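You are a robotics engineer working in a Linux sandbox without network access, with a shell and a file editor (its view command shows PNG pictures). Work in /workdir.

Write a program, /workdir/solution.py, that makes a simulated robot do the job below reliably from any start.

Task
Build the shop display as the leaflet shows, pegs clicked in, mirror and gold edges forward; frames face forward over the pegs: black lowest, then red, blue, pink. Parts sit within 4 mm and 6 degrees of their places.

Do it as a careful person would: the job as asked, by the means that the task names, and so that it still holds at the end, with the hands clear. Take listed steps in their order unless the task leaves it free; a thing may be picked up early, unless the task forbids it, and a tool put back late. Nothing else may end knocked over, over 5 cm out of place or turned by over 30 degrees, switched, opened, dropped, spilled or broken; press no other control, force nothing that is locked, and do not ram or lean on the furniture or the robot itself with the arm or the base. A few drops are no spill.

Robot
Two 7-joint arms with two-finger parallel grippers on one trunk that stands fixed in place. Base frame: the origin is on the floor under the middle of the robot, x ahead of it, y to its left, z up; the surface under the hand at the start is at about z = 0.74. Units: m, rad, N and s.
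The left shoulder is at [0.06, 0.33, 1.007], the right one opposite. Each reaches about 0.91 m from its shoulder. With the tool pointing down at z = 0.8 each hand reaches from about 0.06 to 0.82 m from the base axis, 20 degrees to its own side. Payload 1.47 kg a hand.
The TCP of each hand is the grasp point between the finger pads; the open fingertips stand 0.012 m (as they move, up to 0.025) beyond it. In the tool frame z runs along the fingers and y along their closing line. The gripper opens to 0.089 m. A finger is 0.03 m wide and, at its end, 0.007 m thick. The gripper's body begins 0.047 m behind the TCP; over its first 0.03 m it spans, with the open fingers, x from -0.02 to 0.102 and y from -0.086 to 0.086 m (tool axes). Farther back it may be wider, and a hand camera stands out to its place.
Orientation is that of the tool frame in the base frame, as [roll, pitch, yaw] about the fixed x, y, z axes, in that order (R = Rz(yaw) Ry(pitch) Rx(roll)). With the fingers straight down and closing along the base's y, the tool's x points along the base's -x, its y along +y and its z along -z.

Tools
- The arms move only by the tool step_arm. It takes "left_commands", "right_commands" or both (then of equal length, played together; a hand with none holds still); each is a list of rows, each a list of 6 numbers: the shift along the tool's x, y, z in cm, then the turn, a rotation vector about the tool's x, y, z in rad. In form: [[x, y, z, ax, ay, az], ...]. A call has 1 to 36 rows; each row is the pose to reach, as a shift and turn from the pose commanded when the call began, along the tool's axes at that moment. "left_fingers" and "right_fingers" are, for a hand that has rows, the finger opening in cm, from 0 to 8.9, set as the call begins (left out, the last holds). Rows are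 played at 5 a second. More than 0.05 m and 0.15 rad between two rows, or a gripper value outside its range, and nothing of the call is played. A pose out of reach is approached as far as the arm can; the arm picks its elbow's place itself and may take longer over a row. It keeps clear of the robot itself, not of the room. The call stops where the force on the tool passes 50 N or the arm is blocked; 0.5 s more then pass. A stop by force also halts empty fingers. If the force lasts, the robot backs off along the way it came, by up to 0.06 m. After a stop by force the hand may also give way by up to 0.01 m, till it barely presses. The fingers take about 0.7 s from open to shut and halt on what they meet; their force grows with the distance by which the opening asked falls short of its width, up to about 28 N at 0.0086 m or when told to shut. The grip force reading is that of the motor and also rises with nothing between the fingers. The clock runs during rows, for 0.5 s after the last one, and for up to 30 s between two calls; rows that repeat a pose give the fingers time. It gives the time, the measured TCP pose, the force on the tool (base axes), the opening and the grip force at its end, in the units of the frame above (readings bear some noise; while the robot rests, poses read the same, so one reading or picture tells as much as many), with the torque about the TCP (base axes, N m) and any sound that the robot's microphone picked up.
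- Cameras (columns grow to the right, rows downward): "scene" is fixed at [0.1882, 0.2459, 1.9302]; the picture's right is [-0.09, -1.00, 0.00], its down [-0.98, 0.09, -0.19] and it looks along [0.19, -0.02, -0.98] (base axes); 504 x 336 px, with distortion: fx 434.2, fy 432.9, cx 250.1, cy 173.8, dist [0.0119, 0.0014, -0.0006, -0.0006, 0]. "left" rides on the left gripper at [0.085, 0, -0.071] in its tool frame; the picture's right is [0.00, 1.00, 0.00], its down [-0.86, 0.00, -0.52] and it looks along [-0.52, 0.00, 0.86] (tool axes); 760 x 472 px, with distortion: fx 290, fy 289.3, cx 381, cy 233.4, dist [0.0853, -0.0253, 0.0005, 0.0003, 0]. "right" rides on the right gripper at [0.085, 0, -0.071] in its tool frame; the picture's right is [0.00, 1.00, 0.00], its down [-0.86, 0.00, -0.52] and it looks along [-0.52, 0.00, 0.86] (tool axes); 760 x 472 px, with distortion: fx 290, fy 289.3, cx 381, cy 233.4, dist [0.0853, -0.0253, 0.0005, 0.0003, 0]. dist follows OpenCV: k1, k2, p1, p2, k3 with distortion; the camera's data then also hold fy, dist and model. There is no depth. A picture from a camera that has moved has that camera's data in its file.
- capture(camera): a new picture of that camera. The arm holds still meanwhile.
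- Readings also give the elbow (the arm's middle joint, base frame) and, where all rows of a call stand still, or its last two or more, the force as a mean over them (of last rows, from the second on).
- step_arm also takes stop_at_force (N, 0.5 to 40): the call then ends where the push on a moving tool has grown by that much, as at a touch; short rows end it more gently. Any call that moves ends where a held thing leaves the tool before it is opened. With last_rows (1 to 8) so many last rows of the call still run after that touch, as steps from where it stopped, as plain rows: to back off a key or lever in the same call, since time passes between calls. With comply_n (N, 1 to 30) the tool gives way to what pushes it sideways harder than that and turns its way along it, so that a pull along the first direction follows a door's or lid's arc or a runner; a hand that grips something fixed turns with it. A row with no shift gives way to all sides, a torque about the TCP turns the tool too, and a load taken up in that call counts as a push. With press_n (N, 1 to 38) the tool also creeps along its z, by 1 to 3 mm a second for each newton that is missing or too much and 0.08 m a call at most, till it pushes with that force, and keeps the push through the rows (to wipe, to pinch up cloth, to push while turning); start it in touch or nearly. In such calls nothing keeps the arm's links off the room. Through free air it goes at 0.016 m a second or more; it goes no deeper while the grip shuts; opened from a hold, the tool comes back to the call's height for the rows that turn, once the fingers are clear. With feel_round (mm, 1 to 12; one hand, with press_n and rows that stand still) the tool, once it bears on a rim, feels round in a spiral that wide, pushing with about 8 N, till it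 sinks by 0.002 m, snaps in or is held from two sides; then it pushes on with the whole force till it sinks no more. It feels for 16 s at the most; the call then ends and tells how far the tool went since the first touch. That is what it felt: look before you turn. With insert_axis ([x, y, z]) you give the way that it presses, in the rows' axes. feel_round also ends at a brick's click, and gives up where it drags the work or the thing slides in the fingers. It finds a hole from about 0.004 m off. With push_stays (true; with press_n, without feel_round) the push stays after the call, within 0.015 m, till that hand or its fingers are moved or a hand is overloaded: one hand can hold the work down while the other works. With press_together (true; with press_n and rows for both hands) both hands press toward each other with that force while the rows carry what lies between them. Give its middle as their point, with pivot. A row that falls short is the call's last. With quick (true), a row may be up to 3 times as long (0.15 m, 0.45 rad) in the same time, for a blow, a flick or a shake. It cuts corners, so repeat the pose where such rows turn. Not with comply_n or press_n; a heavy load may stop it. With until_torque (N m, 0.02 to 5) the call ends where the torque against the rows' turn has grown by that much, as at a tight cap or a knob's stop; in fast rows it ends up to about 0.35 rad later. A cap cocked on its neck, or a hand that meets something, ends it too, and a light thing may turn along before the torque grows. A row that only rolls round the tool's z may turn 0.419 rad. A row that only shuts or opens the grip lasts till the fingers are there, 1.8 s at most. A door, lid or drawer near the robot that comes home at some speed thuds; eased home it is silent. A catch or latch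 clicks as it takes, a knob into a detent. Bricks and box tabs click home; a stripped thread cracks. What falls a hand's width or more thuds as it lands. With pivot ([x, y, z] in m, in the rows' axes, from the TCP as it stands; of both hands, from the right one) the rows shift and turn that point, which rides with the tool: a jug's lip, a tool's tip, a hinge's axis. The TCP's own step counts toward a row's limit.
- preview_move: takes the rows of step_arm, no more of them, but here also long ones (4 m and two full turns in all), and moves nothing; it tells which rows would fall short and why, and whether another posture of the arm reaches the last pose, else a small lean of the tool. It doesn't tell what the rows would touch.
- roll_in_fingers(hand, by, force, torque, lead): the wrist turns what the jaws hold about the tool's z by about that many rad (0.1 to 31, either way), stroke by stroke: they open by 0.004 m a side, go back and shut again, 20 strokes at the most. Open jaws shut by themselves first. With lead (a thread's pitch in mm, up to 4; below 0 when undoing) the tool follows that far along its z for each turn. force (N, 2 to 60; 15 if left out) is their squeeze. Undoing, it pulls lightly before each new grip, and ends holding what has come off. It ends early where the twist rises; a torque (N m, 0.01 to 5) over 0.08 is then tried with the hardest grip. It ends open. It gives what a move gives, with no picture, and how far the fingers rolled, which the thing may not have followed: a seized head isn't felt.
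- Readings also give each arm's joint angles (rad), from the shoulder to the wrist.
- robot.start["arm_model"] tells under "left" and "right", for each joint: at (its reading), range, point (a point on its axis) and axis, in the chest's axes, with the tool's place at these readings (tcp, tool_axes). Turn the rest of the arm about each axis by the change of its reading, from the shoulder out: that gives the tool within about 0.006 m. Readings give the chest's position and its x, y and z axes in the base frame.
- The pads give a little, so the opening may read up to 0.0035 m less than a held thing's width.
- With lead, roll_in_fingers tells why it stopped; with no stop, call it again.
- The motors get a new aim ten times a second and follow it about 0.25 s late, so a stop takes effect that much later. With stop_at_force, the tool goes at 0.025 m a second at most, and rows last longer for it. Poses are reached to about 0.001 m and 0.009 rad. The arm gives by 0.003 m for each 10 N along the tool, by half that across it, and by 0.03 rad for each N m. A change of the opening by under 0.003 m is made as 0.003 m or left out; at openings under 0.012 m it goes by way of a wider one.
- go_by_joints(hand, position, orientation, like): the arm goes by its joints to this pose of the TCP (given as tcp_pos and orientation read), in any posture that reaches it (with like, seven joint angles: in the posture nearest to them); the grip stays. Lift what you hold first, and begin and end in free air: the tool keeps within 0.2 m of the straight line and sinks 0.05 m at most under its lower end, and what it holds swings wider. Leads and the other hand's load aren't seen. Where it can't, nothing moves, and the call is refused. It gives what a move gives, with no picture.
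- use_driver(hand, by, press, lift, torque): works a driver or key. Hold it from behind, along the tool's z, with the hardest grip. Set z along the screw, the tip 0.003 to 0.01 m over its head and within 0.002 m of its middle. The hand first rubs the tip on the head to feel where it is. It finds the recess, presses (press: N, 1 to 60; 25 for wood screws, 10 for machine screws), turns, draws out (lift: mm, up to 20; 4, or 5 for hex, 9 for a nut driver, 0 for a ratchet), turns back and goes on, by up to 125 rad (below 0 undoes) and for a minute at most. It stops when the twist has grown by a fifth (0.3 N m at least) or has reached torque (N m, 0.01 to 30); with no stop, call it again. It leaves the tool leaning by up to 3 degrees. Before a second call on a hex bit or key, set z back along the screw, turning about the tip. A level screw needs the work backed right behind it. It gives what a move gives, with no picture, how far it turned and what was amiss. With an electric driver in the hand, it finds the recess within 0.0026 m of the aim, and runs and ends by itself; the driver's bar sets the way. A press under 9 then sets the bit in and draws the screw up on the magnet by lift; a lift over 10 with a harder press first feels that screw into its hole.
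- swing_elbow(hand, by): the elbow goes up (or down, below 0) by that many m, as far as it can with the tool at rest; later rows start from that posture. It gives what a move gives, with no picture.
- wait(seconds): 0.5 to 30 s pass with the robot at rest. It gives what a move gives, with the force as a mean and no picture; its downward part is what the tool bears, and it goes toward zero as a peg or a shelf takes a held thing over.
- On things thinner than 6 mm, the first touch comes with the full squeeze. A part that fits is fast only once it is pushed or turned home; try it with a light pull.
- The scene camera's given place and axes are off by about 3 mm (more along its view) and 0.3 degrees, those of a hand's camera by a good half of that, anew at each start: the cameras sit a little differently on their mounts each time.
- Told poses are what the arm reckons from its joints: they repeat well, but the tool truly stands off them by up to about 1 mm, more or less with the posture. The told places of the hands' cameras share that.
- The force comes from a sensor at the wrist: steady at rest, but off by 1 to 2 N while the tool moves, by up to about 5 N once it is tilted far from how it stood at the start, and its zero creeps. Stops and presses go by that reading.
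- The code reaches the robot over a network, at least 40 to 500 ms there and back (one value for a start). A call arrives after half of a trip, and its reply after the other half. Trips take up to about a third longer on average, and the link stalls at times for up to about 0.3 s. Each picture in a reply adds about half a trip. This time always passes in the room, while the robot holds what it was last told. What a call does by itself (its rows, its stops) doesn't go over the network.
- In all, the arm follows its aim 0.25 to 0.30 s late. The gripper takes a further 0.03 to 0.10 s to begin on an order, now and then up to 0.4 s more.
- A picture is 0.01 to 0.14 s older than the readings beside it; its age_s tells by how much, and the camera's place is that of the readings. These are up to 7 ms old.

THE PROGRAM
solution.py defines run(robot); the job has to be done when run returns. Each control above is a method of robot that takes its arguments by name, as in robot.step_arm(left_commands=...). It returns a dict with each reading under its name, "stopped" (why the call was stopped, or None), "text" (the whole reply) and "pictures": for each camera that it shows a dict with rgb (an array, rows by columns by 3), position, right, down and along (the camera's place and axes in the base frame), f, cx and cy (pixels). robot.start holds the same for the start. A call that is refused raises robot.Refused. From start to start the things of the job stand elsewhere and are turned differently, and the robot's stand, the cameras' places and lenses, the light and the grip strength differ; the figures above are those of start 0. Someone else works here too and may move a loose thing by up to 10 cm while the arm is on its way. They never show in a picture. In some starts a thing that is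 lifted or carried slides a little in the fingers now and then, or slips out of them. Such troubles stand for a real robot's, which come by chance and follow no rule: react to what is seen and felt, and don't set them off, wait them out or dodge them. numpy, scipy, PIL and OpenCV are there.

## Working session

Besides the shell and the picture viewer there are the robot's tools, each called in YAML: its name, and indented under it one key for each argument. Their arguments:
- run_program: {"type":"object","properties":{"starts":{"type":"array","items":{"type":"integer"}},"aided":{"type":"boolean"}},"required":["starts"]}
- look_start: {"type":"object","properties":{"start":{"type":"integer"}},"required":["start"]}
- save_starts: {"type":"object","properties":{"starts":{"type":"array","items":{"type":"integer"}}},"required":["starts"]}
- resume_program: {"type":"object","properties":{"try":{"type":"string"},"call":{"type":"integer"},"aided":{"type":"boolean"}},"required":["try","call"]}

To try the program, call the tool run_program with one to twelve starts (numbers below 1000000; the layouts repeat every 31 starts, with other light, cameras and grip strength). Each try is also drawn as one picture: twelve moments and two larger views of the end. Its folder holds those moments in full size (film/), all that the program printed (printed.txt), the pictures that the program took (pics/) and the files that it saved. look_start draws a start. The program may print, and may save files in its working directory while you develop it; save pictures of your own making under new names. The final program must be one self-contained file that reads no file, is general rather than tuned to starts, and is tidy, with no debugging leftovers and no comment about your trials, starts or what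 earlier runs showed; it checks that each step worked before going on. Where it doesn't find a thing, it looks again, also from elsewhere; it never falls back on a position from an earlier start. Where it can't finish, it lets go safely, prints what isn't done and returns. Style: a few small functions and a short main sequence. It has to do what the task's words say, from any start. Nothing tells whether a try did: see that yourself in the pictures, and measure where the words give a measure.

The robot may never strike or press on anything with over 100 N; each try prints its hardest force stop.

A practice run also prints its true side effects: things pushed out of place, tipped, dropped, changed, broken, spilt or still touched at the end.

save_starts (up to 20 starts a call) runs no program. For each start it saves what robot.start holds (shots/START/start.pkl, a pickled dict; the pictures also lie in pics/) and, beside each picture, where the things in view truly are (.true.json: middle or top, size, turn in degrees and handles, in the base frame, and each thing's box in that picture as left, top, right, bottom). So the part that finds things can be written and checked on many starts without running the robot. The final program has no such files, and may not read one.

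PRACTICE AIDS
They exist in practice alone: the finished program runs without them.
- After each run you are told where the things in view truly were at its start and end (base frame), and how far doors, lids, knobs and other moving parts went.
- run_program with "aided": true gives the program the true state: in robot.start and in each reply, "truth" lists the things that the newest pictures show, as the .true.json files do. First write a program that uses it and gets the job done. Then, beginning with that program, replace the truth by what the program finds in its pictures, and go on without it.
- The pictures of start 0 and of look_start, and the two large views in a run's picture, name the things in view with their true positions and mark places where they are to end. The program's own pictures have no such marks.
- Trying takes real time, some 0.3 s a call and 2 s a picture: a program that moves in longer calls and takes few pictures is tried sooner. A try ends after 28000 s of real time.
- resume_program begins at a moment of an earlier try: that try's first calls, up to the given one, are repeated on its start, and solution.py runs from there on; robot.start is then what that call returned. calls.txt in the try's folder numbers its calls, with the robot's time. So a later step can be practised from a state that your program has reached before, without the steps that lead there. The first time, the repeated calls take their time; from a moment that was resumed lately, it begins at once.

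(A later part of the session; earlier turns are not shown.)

```bash
cd /workdir && sed -n '1338,1422p;1660,1810p' runs/029_start57/log.txt | grep -v "move \|park \|picture\|  find \|  refit\|  fit " | cut -c1-230
```

```text
   843 #356 bring seat black frame (0 -86 47)
   843 #356  best_plan black frame@(865 139 763)
   843 #356   = plan 11.9 left grasp at(36 5 28) z(0.50 -0.61 -0.61) x(-0.87 -0.35 -0.35) w18 lean cpu 0.1
   843 #356  take_hold black frame@(865 139 763) left grasp at(36 5 28) z(0.50 -0.61 -0.61) x(-0.87 -0.35 -0.35) w18 lean
   851 #357     step r n=29  -> (302.5 -619.8 1119.7) F(0.5 -0.1 -0.7) w19.6  q(0.30 -0.58 -0.83 1.91 -0.41 1.64 -1.29)
   858 #358    step l n=28  -> (817.4 167.1 819.0) F(0.0 0.4 0.7) w10.8  q(0.59 1.11 -0.39 1.06 -0.75 0.76 -0.33)
   860 #359    step l n=2 fingers=4.6 -> (817.4 167.3 819.1) F(0.2 0.4 0.7) w46.1 
   860 #360   track black frame@(865 139 763)
   860 #360    =  (874 136 739) yaw 92.3 tilt 0.1 | est-true (-2.5 -0.6 -0.3) yaw 93.0 tilt 0
   864 #361   step l n=11 stop_at_force=6 -> (852.6 166.9 782.5) F(-0.4 -0.1 0.9) w46.1 
   864 #362   track black frame@(865 135 763)
   864 #362    =  (875 137 739) yaw 92.3 tilt 0.1 | est-true (-1.8 0.5 -0.5) yaw 93.0 tilt 0
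   866 #363   step l n=1 stop_at_force=6 -> (853.8 168.4 780.9) F(-0.1 -0.1 0.9) w46.1 
   866 #363   close_on left black frame@(866 136 762)
   867 #364    step l n=2 fingers=0.0 -> (855.2 167.4 788.7) F(-2.5 0.1 7.5) w24.8 
   869 #365  step l n=6  -> (853.8 168.2 820.7) F(0.3 0.1 0.0) w24.8 
   869 #365  insert left seat black frame (0 -86 47) (0 0 0) yaw 0.0 tilt 0.0
   876 #366    step l n=32  -> (480.3 217.9 880.3) F(0.2 -0.4 0.9) w24.8  q(0.47 0.01 -0.42 2.35 0.71 0.88 1.13)
   876 #366   track_held left
   876 #367    look_at 0.224
   884 #368      step r n=28  -> (364.2 183.7 967.8) F(0.1 -0.6 -0.1) w19.6  q(0.99 0.11 0.05 2.15 -1.11 0.31 -0.84)
   891 #370      step r n=28  -> (301.9 -620.5 1120.4) F(0.6 -0.2 -0.1) w19.6  q(0.20 -0.52 -0.78 1.91 -0.36 1.61 -0.87)
   891 #370    =  (476 249 828) yaw -90.1 tilt 0.3 | est-true (-7.0 -1.7 0.1) yaw -89.0 tilt 34
   891 #370   seat_pose seat black frame (0 -86 47)
   891 #370    track plinth@(562 249 749) 0.004
   891 #370     =  (562 250 740) yaw -89.8 tilt 0.0 | est-true (-1.1 -0.1 -0.4) yaw -90.0 tilt 0
   891 #370    = (475 250 786) yaw -89.8 tilt 0.0 
   891 #370   misfit 12.91 (0.4 0.1 41.3) (0.3 -0.0 -0.3)
   894 #371   step l n=6 stop_at_force=5 -> (481.1 217.8 860.4) F(0.1 -0.4 1.1) w24.4 
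   894 #371   track_held left 0
   894 #372    =  (476 249 808) yaw -89.9 tilt 0.1 | est-true (-6.5 -1.8 0.2) yaw -89.0 tilt 34
   894 #372   seat_pose seat black frame (0 -86 47)
   894 #372    track plinth@(562 250 750) 0.004
   894 #372     =  (563 250 739) yaw -90.4 tilt 0.0 | est-true (-0.1 0.0 -0.5) yaw -90.0 tilt 0
   894 #372    = (477 251 786) yaw -90.4 tilt 0.0 
   894 #372   misfit 6.71 (1.3 -0.6 21.4) (-0.1 -0.0 0.5)
   894 #372   work_in left black frame (481 219 839) yaw 89.6 tilt 150.0 0.0018
   899 #373    step l n=21 stop_at_force=3.5 -> (481.6 219.1 842.2) F(-0.3 -0.4 1.9) M(0.19 -0.05 0.06) w24.4 stopped in row 20 (left hand): the force on the tool changed by as much as was asked; the commanded pose now lies on the
   899 #373    = 0 
   899 #373   track_held left 1
   899 #374    look_at 0.224
   906 #375      step r n=28  -> (332.8 176.3 967.0) F(0.3 -0.4 -0.3) w19.6  q(0.82 0.05 0.25 2.23 -1.33 0.29 0.17)
   914 #377      step r n=29  -> (300.1 -619.4 1119.5) F(0.5 -0.3 -0.2) w19.6  q(0.17 -0.52 -0.76 1.92 -0.35 1.61 0.13)
   914 #377    =  (477 251 790) yaw -90.3 tilt 0.1 | est-true (-7.8 -3.4 -3.0) yaw -91.0 tilt 34
   914 #377   seat_pose seat black frame (0 -86 47)
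   914 #377    track plinth@(563 250 749) 0.004
   914 #377     =  (563 250 739) yaw -89.9 tilt 0.0 | est-true (-0.1 -0.1 -0.7) yaw -90.0 tilt 0
   914 #377    = (476 250 786) yaw -89.9 tilt 0.0 
   914 #377   misfit 1.22 (-0.9 1.2 3.6) (-0.0 0.1 -0.4)
   916 #378   step l n=7  -> (480.3 218.9 880.6) F(-0.1 -0.6 0.8) w24.4  q(0.45 0.02 -0.41 2.35 0.70 0.90 1.13)
  1074 #429   misfit 1.41 (0.1 0.3 4.5) (0.1 -0.0 -0.2)
  1076 #430   step l n=7  -> (481.3 218.9 880.5) F(-0.5 -0.6 1.1) w23.9  q(0.41 0.02 -0.37 2.35 0.71 0.89 1.13)
  1076 #430   TROUBLE the black frame does not go into its place
  1076 #430 empty_hands 
  1076 #430  put_down left (449 790 740) yaw -16.2 tilt 0.0
  1080 #431    step l n=22  -> (561.0 523.7 1078.1) F(-0.5 -0.2 1.0) M(0.04 -0.03 0.05) w0.0 stopped in row 11 (left hand): the held thing left the tool; the commanded pose is now the measured one q(0.10 -0.11 -0.65 2.01 0.68 0.93
  1081 #432    wait r n=0 seconds=1 -> (302.6 -620.5 1115.3) F(0.4 -0.2 -0.4) w19.6 
  1083 #433    step l n=2 fingers=3.0 -> (561.0 523.4 1078.2) F(-0.5 -0.5 1.3) w30.0 
  1083 #433    TROUBLE the black frame slipped out of the fingers
  1083 #433 seek black frame@(555 554 769)
  1083 #433  look_at 0.312
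  1088 #434    step l n=14  -> (570.3 537.3 980.9) F(0.3 -0.5 1.3) w30.0  q(0.23 0.45 -0.66 1.51 0.03 1.38 2.04)
  1088 #435  look_at 0.312
  1096 #436    step l n=25  -> (497.7 398.2 913.9) F(0.2 -0.2 1.0) w30.0  q(0.57 -0.15 -0.43 2.54 -1.35 0.87 1.02)
  1096 #437  search_round black frame@(555 554 769) 0.16
  1096 #437   =  0.25 (492 428 791) yaw 77.1 tilt 112.7 | est-true (33.8 45.1 17.6) yaw -136.0 tilt 120
  1096 #437  look_at 0.224
  1107 #438    step l n=10  -> (486.5 368.8 906.2) F(0.0 -0.1 1.1) w30.0  q(0.69 -0.19 -0.60 2.47 -0.82 0.80 0.14)
  1107 #439  look_at 0.224
  1114 #440    step l n=16  -> (552.4 442.2 917.3) F(0.0 -0.9 1.3) w30.0  q(0.31 0.45 -0.67 1.66 0.28 1.40 0.23)
  1114 #441  measure black frame@(555 554 769) (492 428 791) yaw 77.1 tilt 112.7
  1114 #441   =  0.20 (491 422 799) yaw 75.6 tilt 106.1 | est-true (33.0 39.9 27.8) yaw -136.0 tilt 120
  1114 #441  search_round black frame@(555 554 769) 0.16
  1114 #441   =  0.34 (521 443 766) yaw 41.9 tilt 120.3 | est-true (53.1 44.2 -9.9) yaw -136.0 tilt 120
  1114 #441  look_at 0.224
  1128 #442    step l n=11  -> (572.8 416.3 885.8) F(0.5 -0.7 1.3) w30.0  q(0.34 0.51 -0.56 1.65 0.15 1.31 -0.27)
  1128 #443  look_at 0.224
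  1134 #444    step l n=13  -> (486.9 452.2 880.8) F(-0.6 -0.4 1.3) w30.0  q(0.41 -0.13 -0.77 2.52 0.46 0.49 0.02)
  1134 #445  measure black frame@(555 554 769) (521 443 766) yaw 41.9 tilt 120.3
  1134 #445   =  0.29 (523 443 772) yaw 41.6 tilt 118.1 | est-true (54.7 43.4 -2.9) yaw -136.0 tilt 120
  1134 #445  overview 
  1138 #446     step l n=13  -> (299.3 620.2 1120.5) F(0.2 -0.4 1.5) w30.0  q(0.09 -0.48 -0.72 1.92 -0.31 1.59 -0.06)
  1141 #447    step r n=12  -> (420.5 -301.8 1099.2) F(0.0 0.1 -0.3) w19.6  q(0.28 -0.72 -0.13 2.40 -0.17 1.07 0.22)
  1143 #448    step r n=2 fingers=8.9 -> (420.9 -301.3 1099.4) F(0.2 -0.1 -0.3) w88.8 
  1147 #450    step r n=10  -> (660.4 -392.3 1099.7) F(0.0 0.0 -0.3) w88.8  q(0.37 -0.02 -0.49 1.95 0.11 0.56 -0.20)
  1151 #452    step r n=15  -> (660.3 72.3 1099.1) F(-0.2 0.0 -0.3) w88.8  q(0.95 0.53 -0.38 1.22 -0.25 0.92 0.77)
  1155 #454    step r n=11  -> (420.6 -98.1 1099.4) F(0.2 0.2 -0.2) w88.8  q(1.10 -0.44 -0.32 2.17 -0.46 1.14 0.93)
  1160 #456     step r n=17  -> (300.6 -620.4 1120.5) F(0.3 0.1 -0.4) w88.8  q(0.44 -0.67 -0.88 1.90 -0.50 1.69 1.05)
  1162 #457    step l n=9  -> (420.4 506.4 1099.7) F(-0.1 -0.4 1.3) w30.0  q(0.27 -0.70 -0.61 2.28 -0.30 1.08 -0.20)
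  1164 #458    step l n=2 fingers=8.9 -> (420.3 506.9 1099.7) F(-0.3 -0.3 1.2) w88.3 
  1167 #460    step l n=10  -> (660.5 517.3 1099.9) F(-0.4 -0.2 1.5) w88.3  q(0.74 0.21 -1.19 1.79 0.65 0.74 -0.75)
  1167 #461   straighten left
  1170 #462    go_b l n=0  -> (660.4 517.8 1100.1) F(-1.0 -0.1 1.4) w88.3 
  1173 #463    step l n=10  -> (660.3 284.5 1100.4) F(-0.6 0.1 1.4) w88.3  q(1.25 -0.06 -1.14 1.96 -0.20 0.57 0.23)
  1176 #465    step l n=10  -> (419.9 255.7 1099.4) F(-0.3 -0.3 1.4) w88.3  q(0.94 -0.80 -0.45 2.36 -0.57 1.20 0.68)
  1176 #466  search_round black frame@(555 554 769) 2
  1176 #466   =  0.55 (472 398 776) yaw -136.7 tilt 120.3 | est-true (1.3 0.4 -4.2) yaw -136.0 tilt 120
  1176 #466  look_at 0.224
  1193 #467    step l n=10  -> (493.9 382.5 900.8) F(-0.1 -0.6 1.7) w88.3  q(1.55 -0.14 -1.65 2.21 -0.17 0.98 -0.01)
  1193 #468  look_at 0.224
  1200 #469    step l n=21  -> (478.6 337.0 900.6) F(0.3 -0.4 1.2) w88.3  q(1.50 -0.35 -1.32 2.32 -0.72 1.06 -1.09)
  1200 #470  measure black frame@(555 554 769) (472 398 776) yaw -136.7 tilt 120.3
  1200 #470   =  0.50 (471 398 778) yaw -136.8 tilt 119.8 | est-true (0.8 0.3 -1.6) yaw -136.0 tilt 120
  1200 #470 bring seat black frame (0 -86 47)
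  1200 #470  best_plan black frame@(479 384 759)
  1200 #470   = plan 14.9 left grasp at(-28 -2 5) z(-0.00 0.42 0.91) x(-1.00 -0.00 -0.00) w5 lean > right grasp at(54 4 24) z(-0.57 0.00 -0.82) x(-0.82 0.00 0.57) w16 cpu 1.0
  1200 #470  take_hold black frame@(479 384 759) left grasp at(-28 -2 5) z(-0.00 0.42 0.91) x(-1.00 -0.00 -0.00) w5 lean
  1208 #471    step l n=27 fingers=2.1 -> (467.6 439.7 827.6) F(-0.6 -0.5 1.6) w21.1  q(1.29 -0.53 -1.80 2.44 0.19 0.61 0.11)
```

```bash
cd /workdir && sed -n '534,720p' runs/029_start47/log.txt | grep -v "move \|park \|seat_pose\|track plinth" | cut -c1-200 | awk 'NR<130'; sed -n 176,204p src/a_geometry.py
```

```text
   319 #114 bring seat shelf (0 -27 70)
   319 #114  best_plan shelf@(673 523 754)
   319 #114   = plan 0.0 left grasp at(0 0 2) z(0.00 0.00 -1.00) x(-1.00 0.00 -0.00) w48 cpu 0.1
   319 #114  take_hold shelf@(673 523 754) left grasp at(0 0 2) z(0.00 0.00 -1.00) x(-1.00 0.00 -0.00) w48
   324 #115    step l n=15  -> (672.5 523.0 818.5) F(0.0 -0.3 -0.1) w55.3  q(0.08 0.83 -0.55 1.38 0.45 1.06 1.49)
   325 #116    step l n=2 fingers=6.2 -> (672.5 523.0 818.7) F(0.3 -0.3 0.1) w62.3 
   325 #117   picture left
   325 #117   track shelf@(673 523 754)
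   325 #117    refit share 0.75 of 92 moved (0.6 0.5 -0.3) (0.1 0.0 0.0) cpu 0.1
   325 #117    =  (673 523 752) yaw -63.6 tilt 0.1 | est-true (0.3 -0.9 0.2) yaw -64.0 tilt 0
   325 #117   track shelf@(743 557 755)
   325 #117    refit share 0.87 of 68 moved (-0.6 -0.0 -0.0) (0.0 -0.0 0.0) cpu 0.1
   325 #117    =  (743 557 752) yaw -63.6 tilt 0.0 | est-true (-0.3 -0.6 0.5) yaw -64.0 tilt 0
   328 #118   step l n=11 stop_at_force=6 -> (673.2 522.5 767.2) F(0.0 -0.4 0.1) w61.9 
   328 #119   picture left
   328 #119   track shelf@(673 523 754)
   328 #119    refit share 0.75 of 92 moved (-0.0 -0.3 -0.3) (0.1 0.0 -0.0) cpu 0.1
   328 #119    =  (673 523 751) yaw -63.6 tilt 0.2 | est-true (0.3 -1.2 -0.2) yaw -64.0 tilt 0
   328 #119   close_on left shelf@(673 523 754)
   331 #120    step l n=2 fingers=0.0 -> (673.2 522.4 767.0) F(0.1 -0.3 0.1) w48.1 
   333 #121  step l n=6  -> (673.1 522.7 807.5) F(-0.1 -0.3 0.2) M(0.03 0.00 0.00) w18.1 stopped in row 6 (left hand): the held thing left the tool; the commanded pose is now the measured one
   335 #122  wait r n=0 seconds=1 -> (299.8 -619.5 1121.7) F(-0.2 0.2 0.1) w12.0 
   336 #123  step l n=2 fingers=3.0 -> (673.1 522.6 807.5) F(0.0 -0.4 0.1) w30.0 
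   336 #123  TROUBLE the shelf slipped out of the fingers
   336 #123 empty_hands 
   336 #123 seek shelf@(673 523 743)
   336 #123  look_at 0.312
   341 #124    step l n=14  -> (694.4 488.1 978.3) F(0.1 -0.4 -0.1) w30.0  q(0.18 0.69 -0.53 1.16 0.04 1.31 0.72)
   341 #125   picture left
   341 #125  look_at 0.312
   348 #126    step l n=22  -> (589.1 592.0 966.3) F(-0.2 -0.4 -0.1) w30.0  q(0.09 0.48 -0.83 1.60 0.70 1.25 1.64)
   348 #127   picture left
   348 #127  search_round shelf@(673 523 743) 0.16
   348 #127   fit share 0.71 of 221 moved (0.2 -0.8 8.6) (-0.1 -0.0 0.0) cpu 0.1
   348 #127   find share 0.71 of 221 cpu 0.6
   348 #127   refit share 0.81 of 221 moved (-0.1 -0.2 10.9) (-0.2 0.1 -0.1) cpu 0.2
   348 #127   refit share 0.81 of 221 moved (-0.1 -0.2 10.9) (-0.2 0.1 -0.1) cpu 0.2
   348 #127   find share 0.82 of 223 cpu 0.6
   348 #127   find share 0.81 of 223 cpu 0.6
   348 #127   find share 0.81 of 222 cpu 0.6
   348 #127   find share 0.81 of 221 cpu 0.6
   348 #127   find share 0.81 of 223 cpu 0.5
   348 #127   find share 0.81 of 222 cpu 0.4
   348 #127   find share 0.81 of 222 cpu 0.4
   348 #127   find share 0.82 of 226 cpu 0.4
   348 #127   =  0.82 (673 523 756) yaw 116.5 tilt 179.3 | est-true (-0.1 -0.2 -0.3) yaw -63.0 tilt 0
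   348 #127  look_at 0.243
   348 #127   straighten left
   357 #128    step l n=11  -> (672.4 487.6 907.7) F(-0.1 -0.4 0.0) w30.0  q(0.37 0.78 -0.80 1.35 0.28 1.20 1.63)
   357 #129   picture left
   357 #129  look_at 0.243
   363 #130    step l n=19  -> (633.0 417.1 867.7) F(-0.1 -0.3 -0.1) w30.0  q(0.90 0.61 -0.95 2.03 -0.56 0.56 0.93)
   363 #131   picture left
   363 #131  measure shelf@(673 523 743) (673 523 756) yaw 116.5 tilt 179.3
   363 #131   refit share 0.83 of 207 moved (0.0 0.2 0.2) (0.1 -0.3 -0.1) cpu 0.2
   363 #131   =  0.83 (673 523 756) yaw 116.5 tilt 179.0 | est-true (-0.0 -0.1 -0.2) yaw -63.0 tilt 0
   363 #131 bring seat shelf (0 -27 70)
   363 #131  best_plan shelf@(673 523 754)
   363 #131   = plan 9.6 left grasp at(-28 0 2) z(0.37 0.00 0.93) x(-0.93 0.00 0.37) w48 > right grasp at(28 0 2) z(-0.37 0.00 -0.93) x(-0.93 0.00 0.37) w48 cpu 0.4
   363 #131  take_hold shelf@(673 523 754) left grasp at(-28 0 2) z(0.37 0.00 0.93) x(-0.93 0.00 0.37) w48
   369 #132    step l n=20  -> (686.4 493.5 821.9) F(0.0 -0.3 0.0) w30.0  q(0.01 0.87 -0.23 1.22 -0.21 1.18 -1.16)
   370 #133    step l n=2 fingers=6.2 -> (686.3 493.6 821.6) F(-0.1 -0.2 -0.2) w61.9 
   370 #134   picture left
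   370 #134   track shelf@(673 523 754)
   370 #134    refit share 0.81 of 108 moved (-0.5 0.5 0.2) (-0.0 0.0 0.1) cpu 0.1
   370 #134    =  (672 523 757) yaw 116.6 tilt 179.0 | est-true (-0.6 0.5 0.1) yaw -63.0 tilt 0
   370 #134   track shelf@(743 557 754)
   370 #134    refit share 0.87 of 97 moved (-0.5 0.9 -0.2) (-0.0 -0.0 0.1) cpu 0.1
   370 #134    =  (742 558 752) yaw -63.5 tilt 0.0 | est-true (-0.8 0.4 0.3) yaw -64.0 tilt 0
   374 #135   step l n=11 stop_at_force=6 -> (686.3 494.7 771.2) F(0.3 -0.3 -0.1) w61.9 
   374 #136   picture left
   374 #136   track shelf@(672 523 754)
   374 #136    refit share 0.72 of 108 moved (0.0 -0.3 -0.1) (-0.0 0.0 -0.0) cpu 0.1
   374 #136    =  (672 523 757) yaw 116.6 tilt 179.0 | est-true (-0.5 0.1 0.0) yaw -63.0 tilt 0
   374 #136   close_on left shelf@(672 523 754)
   376 #137    step l n=2 fingers=0.0 -> (686.5 495.0 771.8) F(0.2 0.0 1.9) w48.1 
   378 #138  step l n=6  -> (685.8 494.5 810.8) F(0.2 -0.2 -0.7) w48.1 
   378 #138  hand_over plan 9.6 left grasp at(-28 0 2) z(0.37 0.00 0.93) x(-0.93 0.00 0.37) w48 > right grasp at(28 0 2) z(-0.37 0.00 -0.93) x(-0.93 0.00 0.37) w48
   384 #139    step l n=25  -> (576.1 -169.6 963.6) F(-0.3 -0.3 -0.2) w48.1  q(0.05 0.76 0.65 1.57 1.32 0.79 -2.10)
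   384 #139   take_over left right grasp at(28 0 2) z(-0.37 0.00 -0.93) x(-0.93 0.00 0.37) w48
   384 #139    track_held left
   384 #140     picture left
   384 #140     fit share 0.62 of 106 moved (-0.3 0.2 -0.6) (-0.3 -0.2 -0.6) cpu 0.0
   384 #140     fit share 0.62 of 106 moved (-0.4 0.0 -0.6) (-0.5 -0.2 -0.5) cpu 0.0
   384 #140     =  (573 -189 934) yaw -113.3 tilt 80.9 | est-true (-0.1 0.4 -0.3) yaw 66.0 tilt 99
   393 #141     step r n=36  -> (566.9 -246.7 900.1) F(0.3 0.1 1.1) w12.0  q(1.73 -1.72 -1.83 1.95 0.16 0.99 -1.88)
   395 #142     step r n=2 fingers=6.2 -> (567.0 -247.0 900.3) F(0.2 0.2 1.4) w61.9 
   396 #143    step l n=2 fingers=0.0 -> (576.0 -169.8 963.9) F(0.1 -0.3 -0.4) w48.1 
   396 #144    picture right
   396 #144    refit share 0.72 of 80 moved (0.2 1.3 0.2) (0.2 -0.0 -0.1) cpu 0.1
   396 #144    reach_in left right
   399 #145     step r n=7 stop_at_force=5 -> (569.1 -218.6 905.2) F(0.3 0.4 1.2) w61.9 
   400 #146     step r n=3 stop_at_force=8 -> (570.0 -212.8 906.2) F(0.3 0.4 1.6) w61.9 
   400 #146     = 1 
   400 #146    close_on right shelf@(573 -190 935)
   402 #147     step r n=2 fingers=0.0 -> (570.1 -212.6 906.2) F(0.7 -0.3 1.5) w48.1 
   402 #147   let_go left
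   404 #148    step l n=2 fingers=5.5 -> (575.9 -169.8 963.8) F(0.0 -0.3 0.2) w55.3 
   406 #149    step l n=5  -> (579.9 -121.2 974.9) F(-0.2 -0.5 0.5) w55.3 
   407 #150   step r n=2 fingers=0.0 -> (570.0 -212.6 906.1) F(0.2 0.4 1.3) w48.1 
   407 #150  insert right seat shelf (0 -27 70) (0 0 0) yaw 0.0 tilt 0.0
   413 #151     step l n=25  -> (299.9 620.6 1119.8) F(-0.1 -0.2 -0.1) w55.3  q(-0.61 -0.34 -0.21 1.93 -0.07 1.54 -2.42)
   413 #151    straighten left
   414 #152     go_b l n=0  -> (299.8 620.7 1120.3) F(-0.1 -0.3 0.0) w55.3 
   414 #152   straighten right
   422 #153    step r n=33  -> (622.1 131.2 861.0) F(-0.4 0.1 -0.4) w48.1  q(1.09 0.98 -0.81 1.20 1.09 1.08 -1.26)
   422 #153   track_held right
   422 #154    picture right
   422 #154    fit share 0.45 of 82 moved (0.2 -0.6 0.6) (-0.1 0.0 -0.7) cpu 0.0
   422 #154    fit share 0.62 of 82 moved (-0.3 -0.6 -2.8) (-3.5 0.8 -0.1) cpu 0.0
   422 #154    =  (628 162 838) yaw -100.7 tilt 3.4 | est-true (-0.3 0.4 -0.1) yaw 79.0 tilt 176
   422 #154     refit share 0.62 of 120 moved (0.3 0.4 -0.5) (0.0 0.0 -0.1) cpu 0.1
   422 #154     =  (658 159 740) yaw -100.5 tilt 0.0 | est-true (0.2 -0.3 -0.5) yaw -100.0 tilt 0
   422 #154    fit share 0.58 of 36 moved (0.2 -0.1 -0.1) (-0.0 0.0 0.1) cpu 0.0
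   422 #154    = (632 163 809) yaw -100.4 tilt 0.0 
   422 #154   misfit 9.16 (1.8 -3.9 29.0) (-0.1 -3.4 -0.3)
   425 #155   step r n=7 stop_at_force=5 -> (624.8 131.8 839.7) F(0.0 0.2 0.0) w48.1 
   425 #155   track_held right 0
   425 #156    picture right
   425 #156    fit share 0.61 of 82 moved (-0.0 0.1 0.0) (-0.0 0.1 -0.0) cpu 0.0
   425 #156    fit share 0.65 of 82 moved (-0.1 -0.2 -1.5) (-0.8 0.3 -0.1) cpu 0.0
   425 #156    =  (630 164 817) yaw -100.2 tilt 1.3 | est-true (-0.8 -0.1 -2.2) yaw 80.0 tilt 179
   425 #156     refit share 0.54 of 102 moved (-0.3 0.3 -0.3) (-0.0 0.0 0.1) cpu 0.1
   425 #156     =  (658 159 740) yaw -100.4 tilt 0.0 | est-true (-0.1 -0.1 -0.3) yaw -100.0 tilt 0
   425 #156    fit share 0.32 of 19 moved (0.1 0.1 0.0) (0.0 0.0 -0.0) cpu 0.0
   425 #156    = (631 164 810) yaw -100.4 tilt 0.0 
   425 #156   misfit 2.54 (0.2 -1.3 7.6) (-0.2 -1.2 0.2)
   425 #156   work_in right shelf (626 131 831) yaw 79.9 tilt 153.5 0.0018
   429 #157    step r n=14 stop_at_force=3.5 -> (626.5 131.5 834.2) F(-0.7 0.1 0.4) M(-0.01 0.01 0.05) w48.1 stopped in row 14 (right hand): the force on the tool changed by as much as was asked; the 
    rim = np.c_[34.4 + 25.1 * np.cos(angles), -1.4 + 1.9 * np.cos(angles), 23.3 + 21.6 * np.sin(angles)]
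    front = ((rim, 2.5), ([(0, -4.2, 34.8), (10, -3.1, 32.1)], 2.9), ([(57, 0.4, 31.4), (68, 3.6, 31.4)], 4.3))
    inner = [(-66, 6.2, 32.4), (15.9, 6.4, 32.3), (32, 6.6, 25.3), (55.7, 6.4, 2)]
    outer = [(66, 6.2, 32.4), (-15.7, 17.8, 32.3), (-31, 20.1, 25.3), (-54.6, 23.3, 2)]
    return Shape(*(wire(paint, np.multiply(points, (side, 1, 1)), 3.6, wide) for side in (-1, 1) for points, wide in front),
                 wire(paint, inner, 2, 3.8), wire(paint, outer, 2, 3.8))


PLINTH = Shape(box('wood', 98, 128, (0, 17.5)), box('shade', 50.3, (-118.3, -113.7), (17.5, 17.6)),
               *(box('shade', (x - 2.8, x + 2.8), (-102.3, 120.3), (17.5, 17.6)) for x in (-78, 78)),
               *(box('wood', span, 128, (17.5, 20)) for span in ((-98, -90), (90, 98))),
               *(box('wood', 98, span, (17.5, 20)) for span in ((-128, -124), (124, 128))))
PANEL = side_panel()
SHELF = Shape(box('white', 90, (-20, 24), (0, 5)), box('gold', 90, (-24, -20), (0, 5)),
              box('shade', 2.7, (-13.7, -8.3), (-0.1, 5.1)),
              *(box('shade', (x - 2.9, x + 2.9), 10.4, (-0.1, 5.1)) for x in (-78, 78)))
PEG = Shape(cylinder('gold', 3, (0, 5)), cylinder('gold', 6.5, (5, 17), 12), cylinder('gold', 5, (16.8, 20.8)))
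MIRROR = Shape(box('white', 90, 2, (0, 100)), box('white', 30, 2, (100, 112)), box('glass', 71, (-2.1, -2), (16, 94)))
HEADER = Shape(box('teal', 75, 6, (0, 40)))
PLATE = Shape(box('red', 50, 2, (0, 34)))
FRAMES = {paint: spectacles(paint) for paint in ('black', 'red', 'blue', 'pink')}

TOP = box('table', (-300, 1500), 1500, (0, TABLE / MM))
RAILS = Shape(*(box('grey', (x - 6, x + 6), 150, (0, 12)) for x in (-50, 50)))
PANEL_RACK = Shape(box('grey', 37, 120, (0, 17)))
MIRROR_RACK = Shape(box('grey', (-200, 100), (-87, 13), (0, 17)))
DISH = Shape(box('purple', 25, 25, (0, 15)))
CARTON = Shape(box('card', 80, 55, (0, 90)))
LEAFLET = Shape(moved(box('white', 212, (0, 4), (0, 300)), pose(turn=-0.496 * X)))
```

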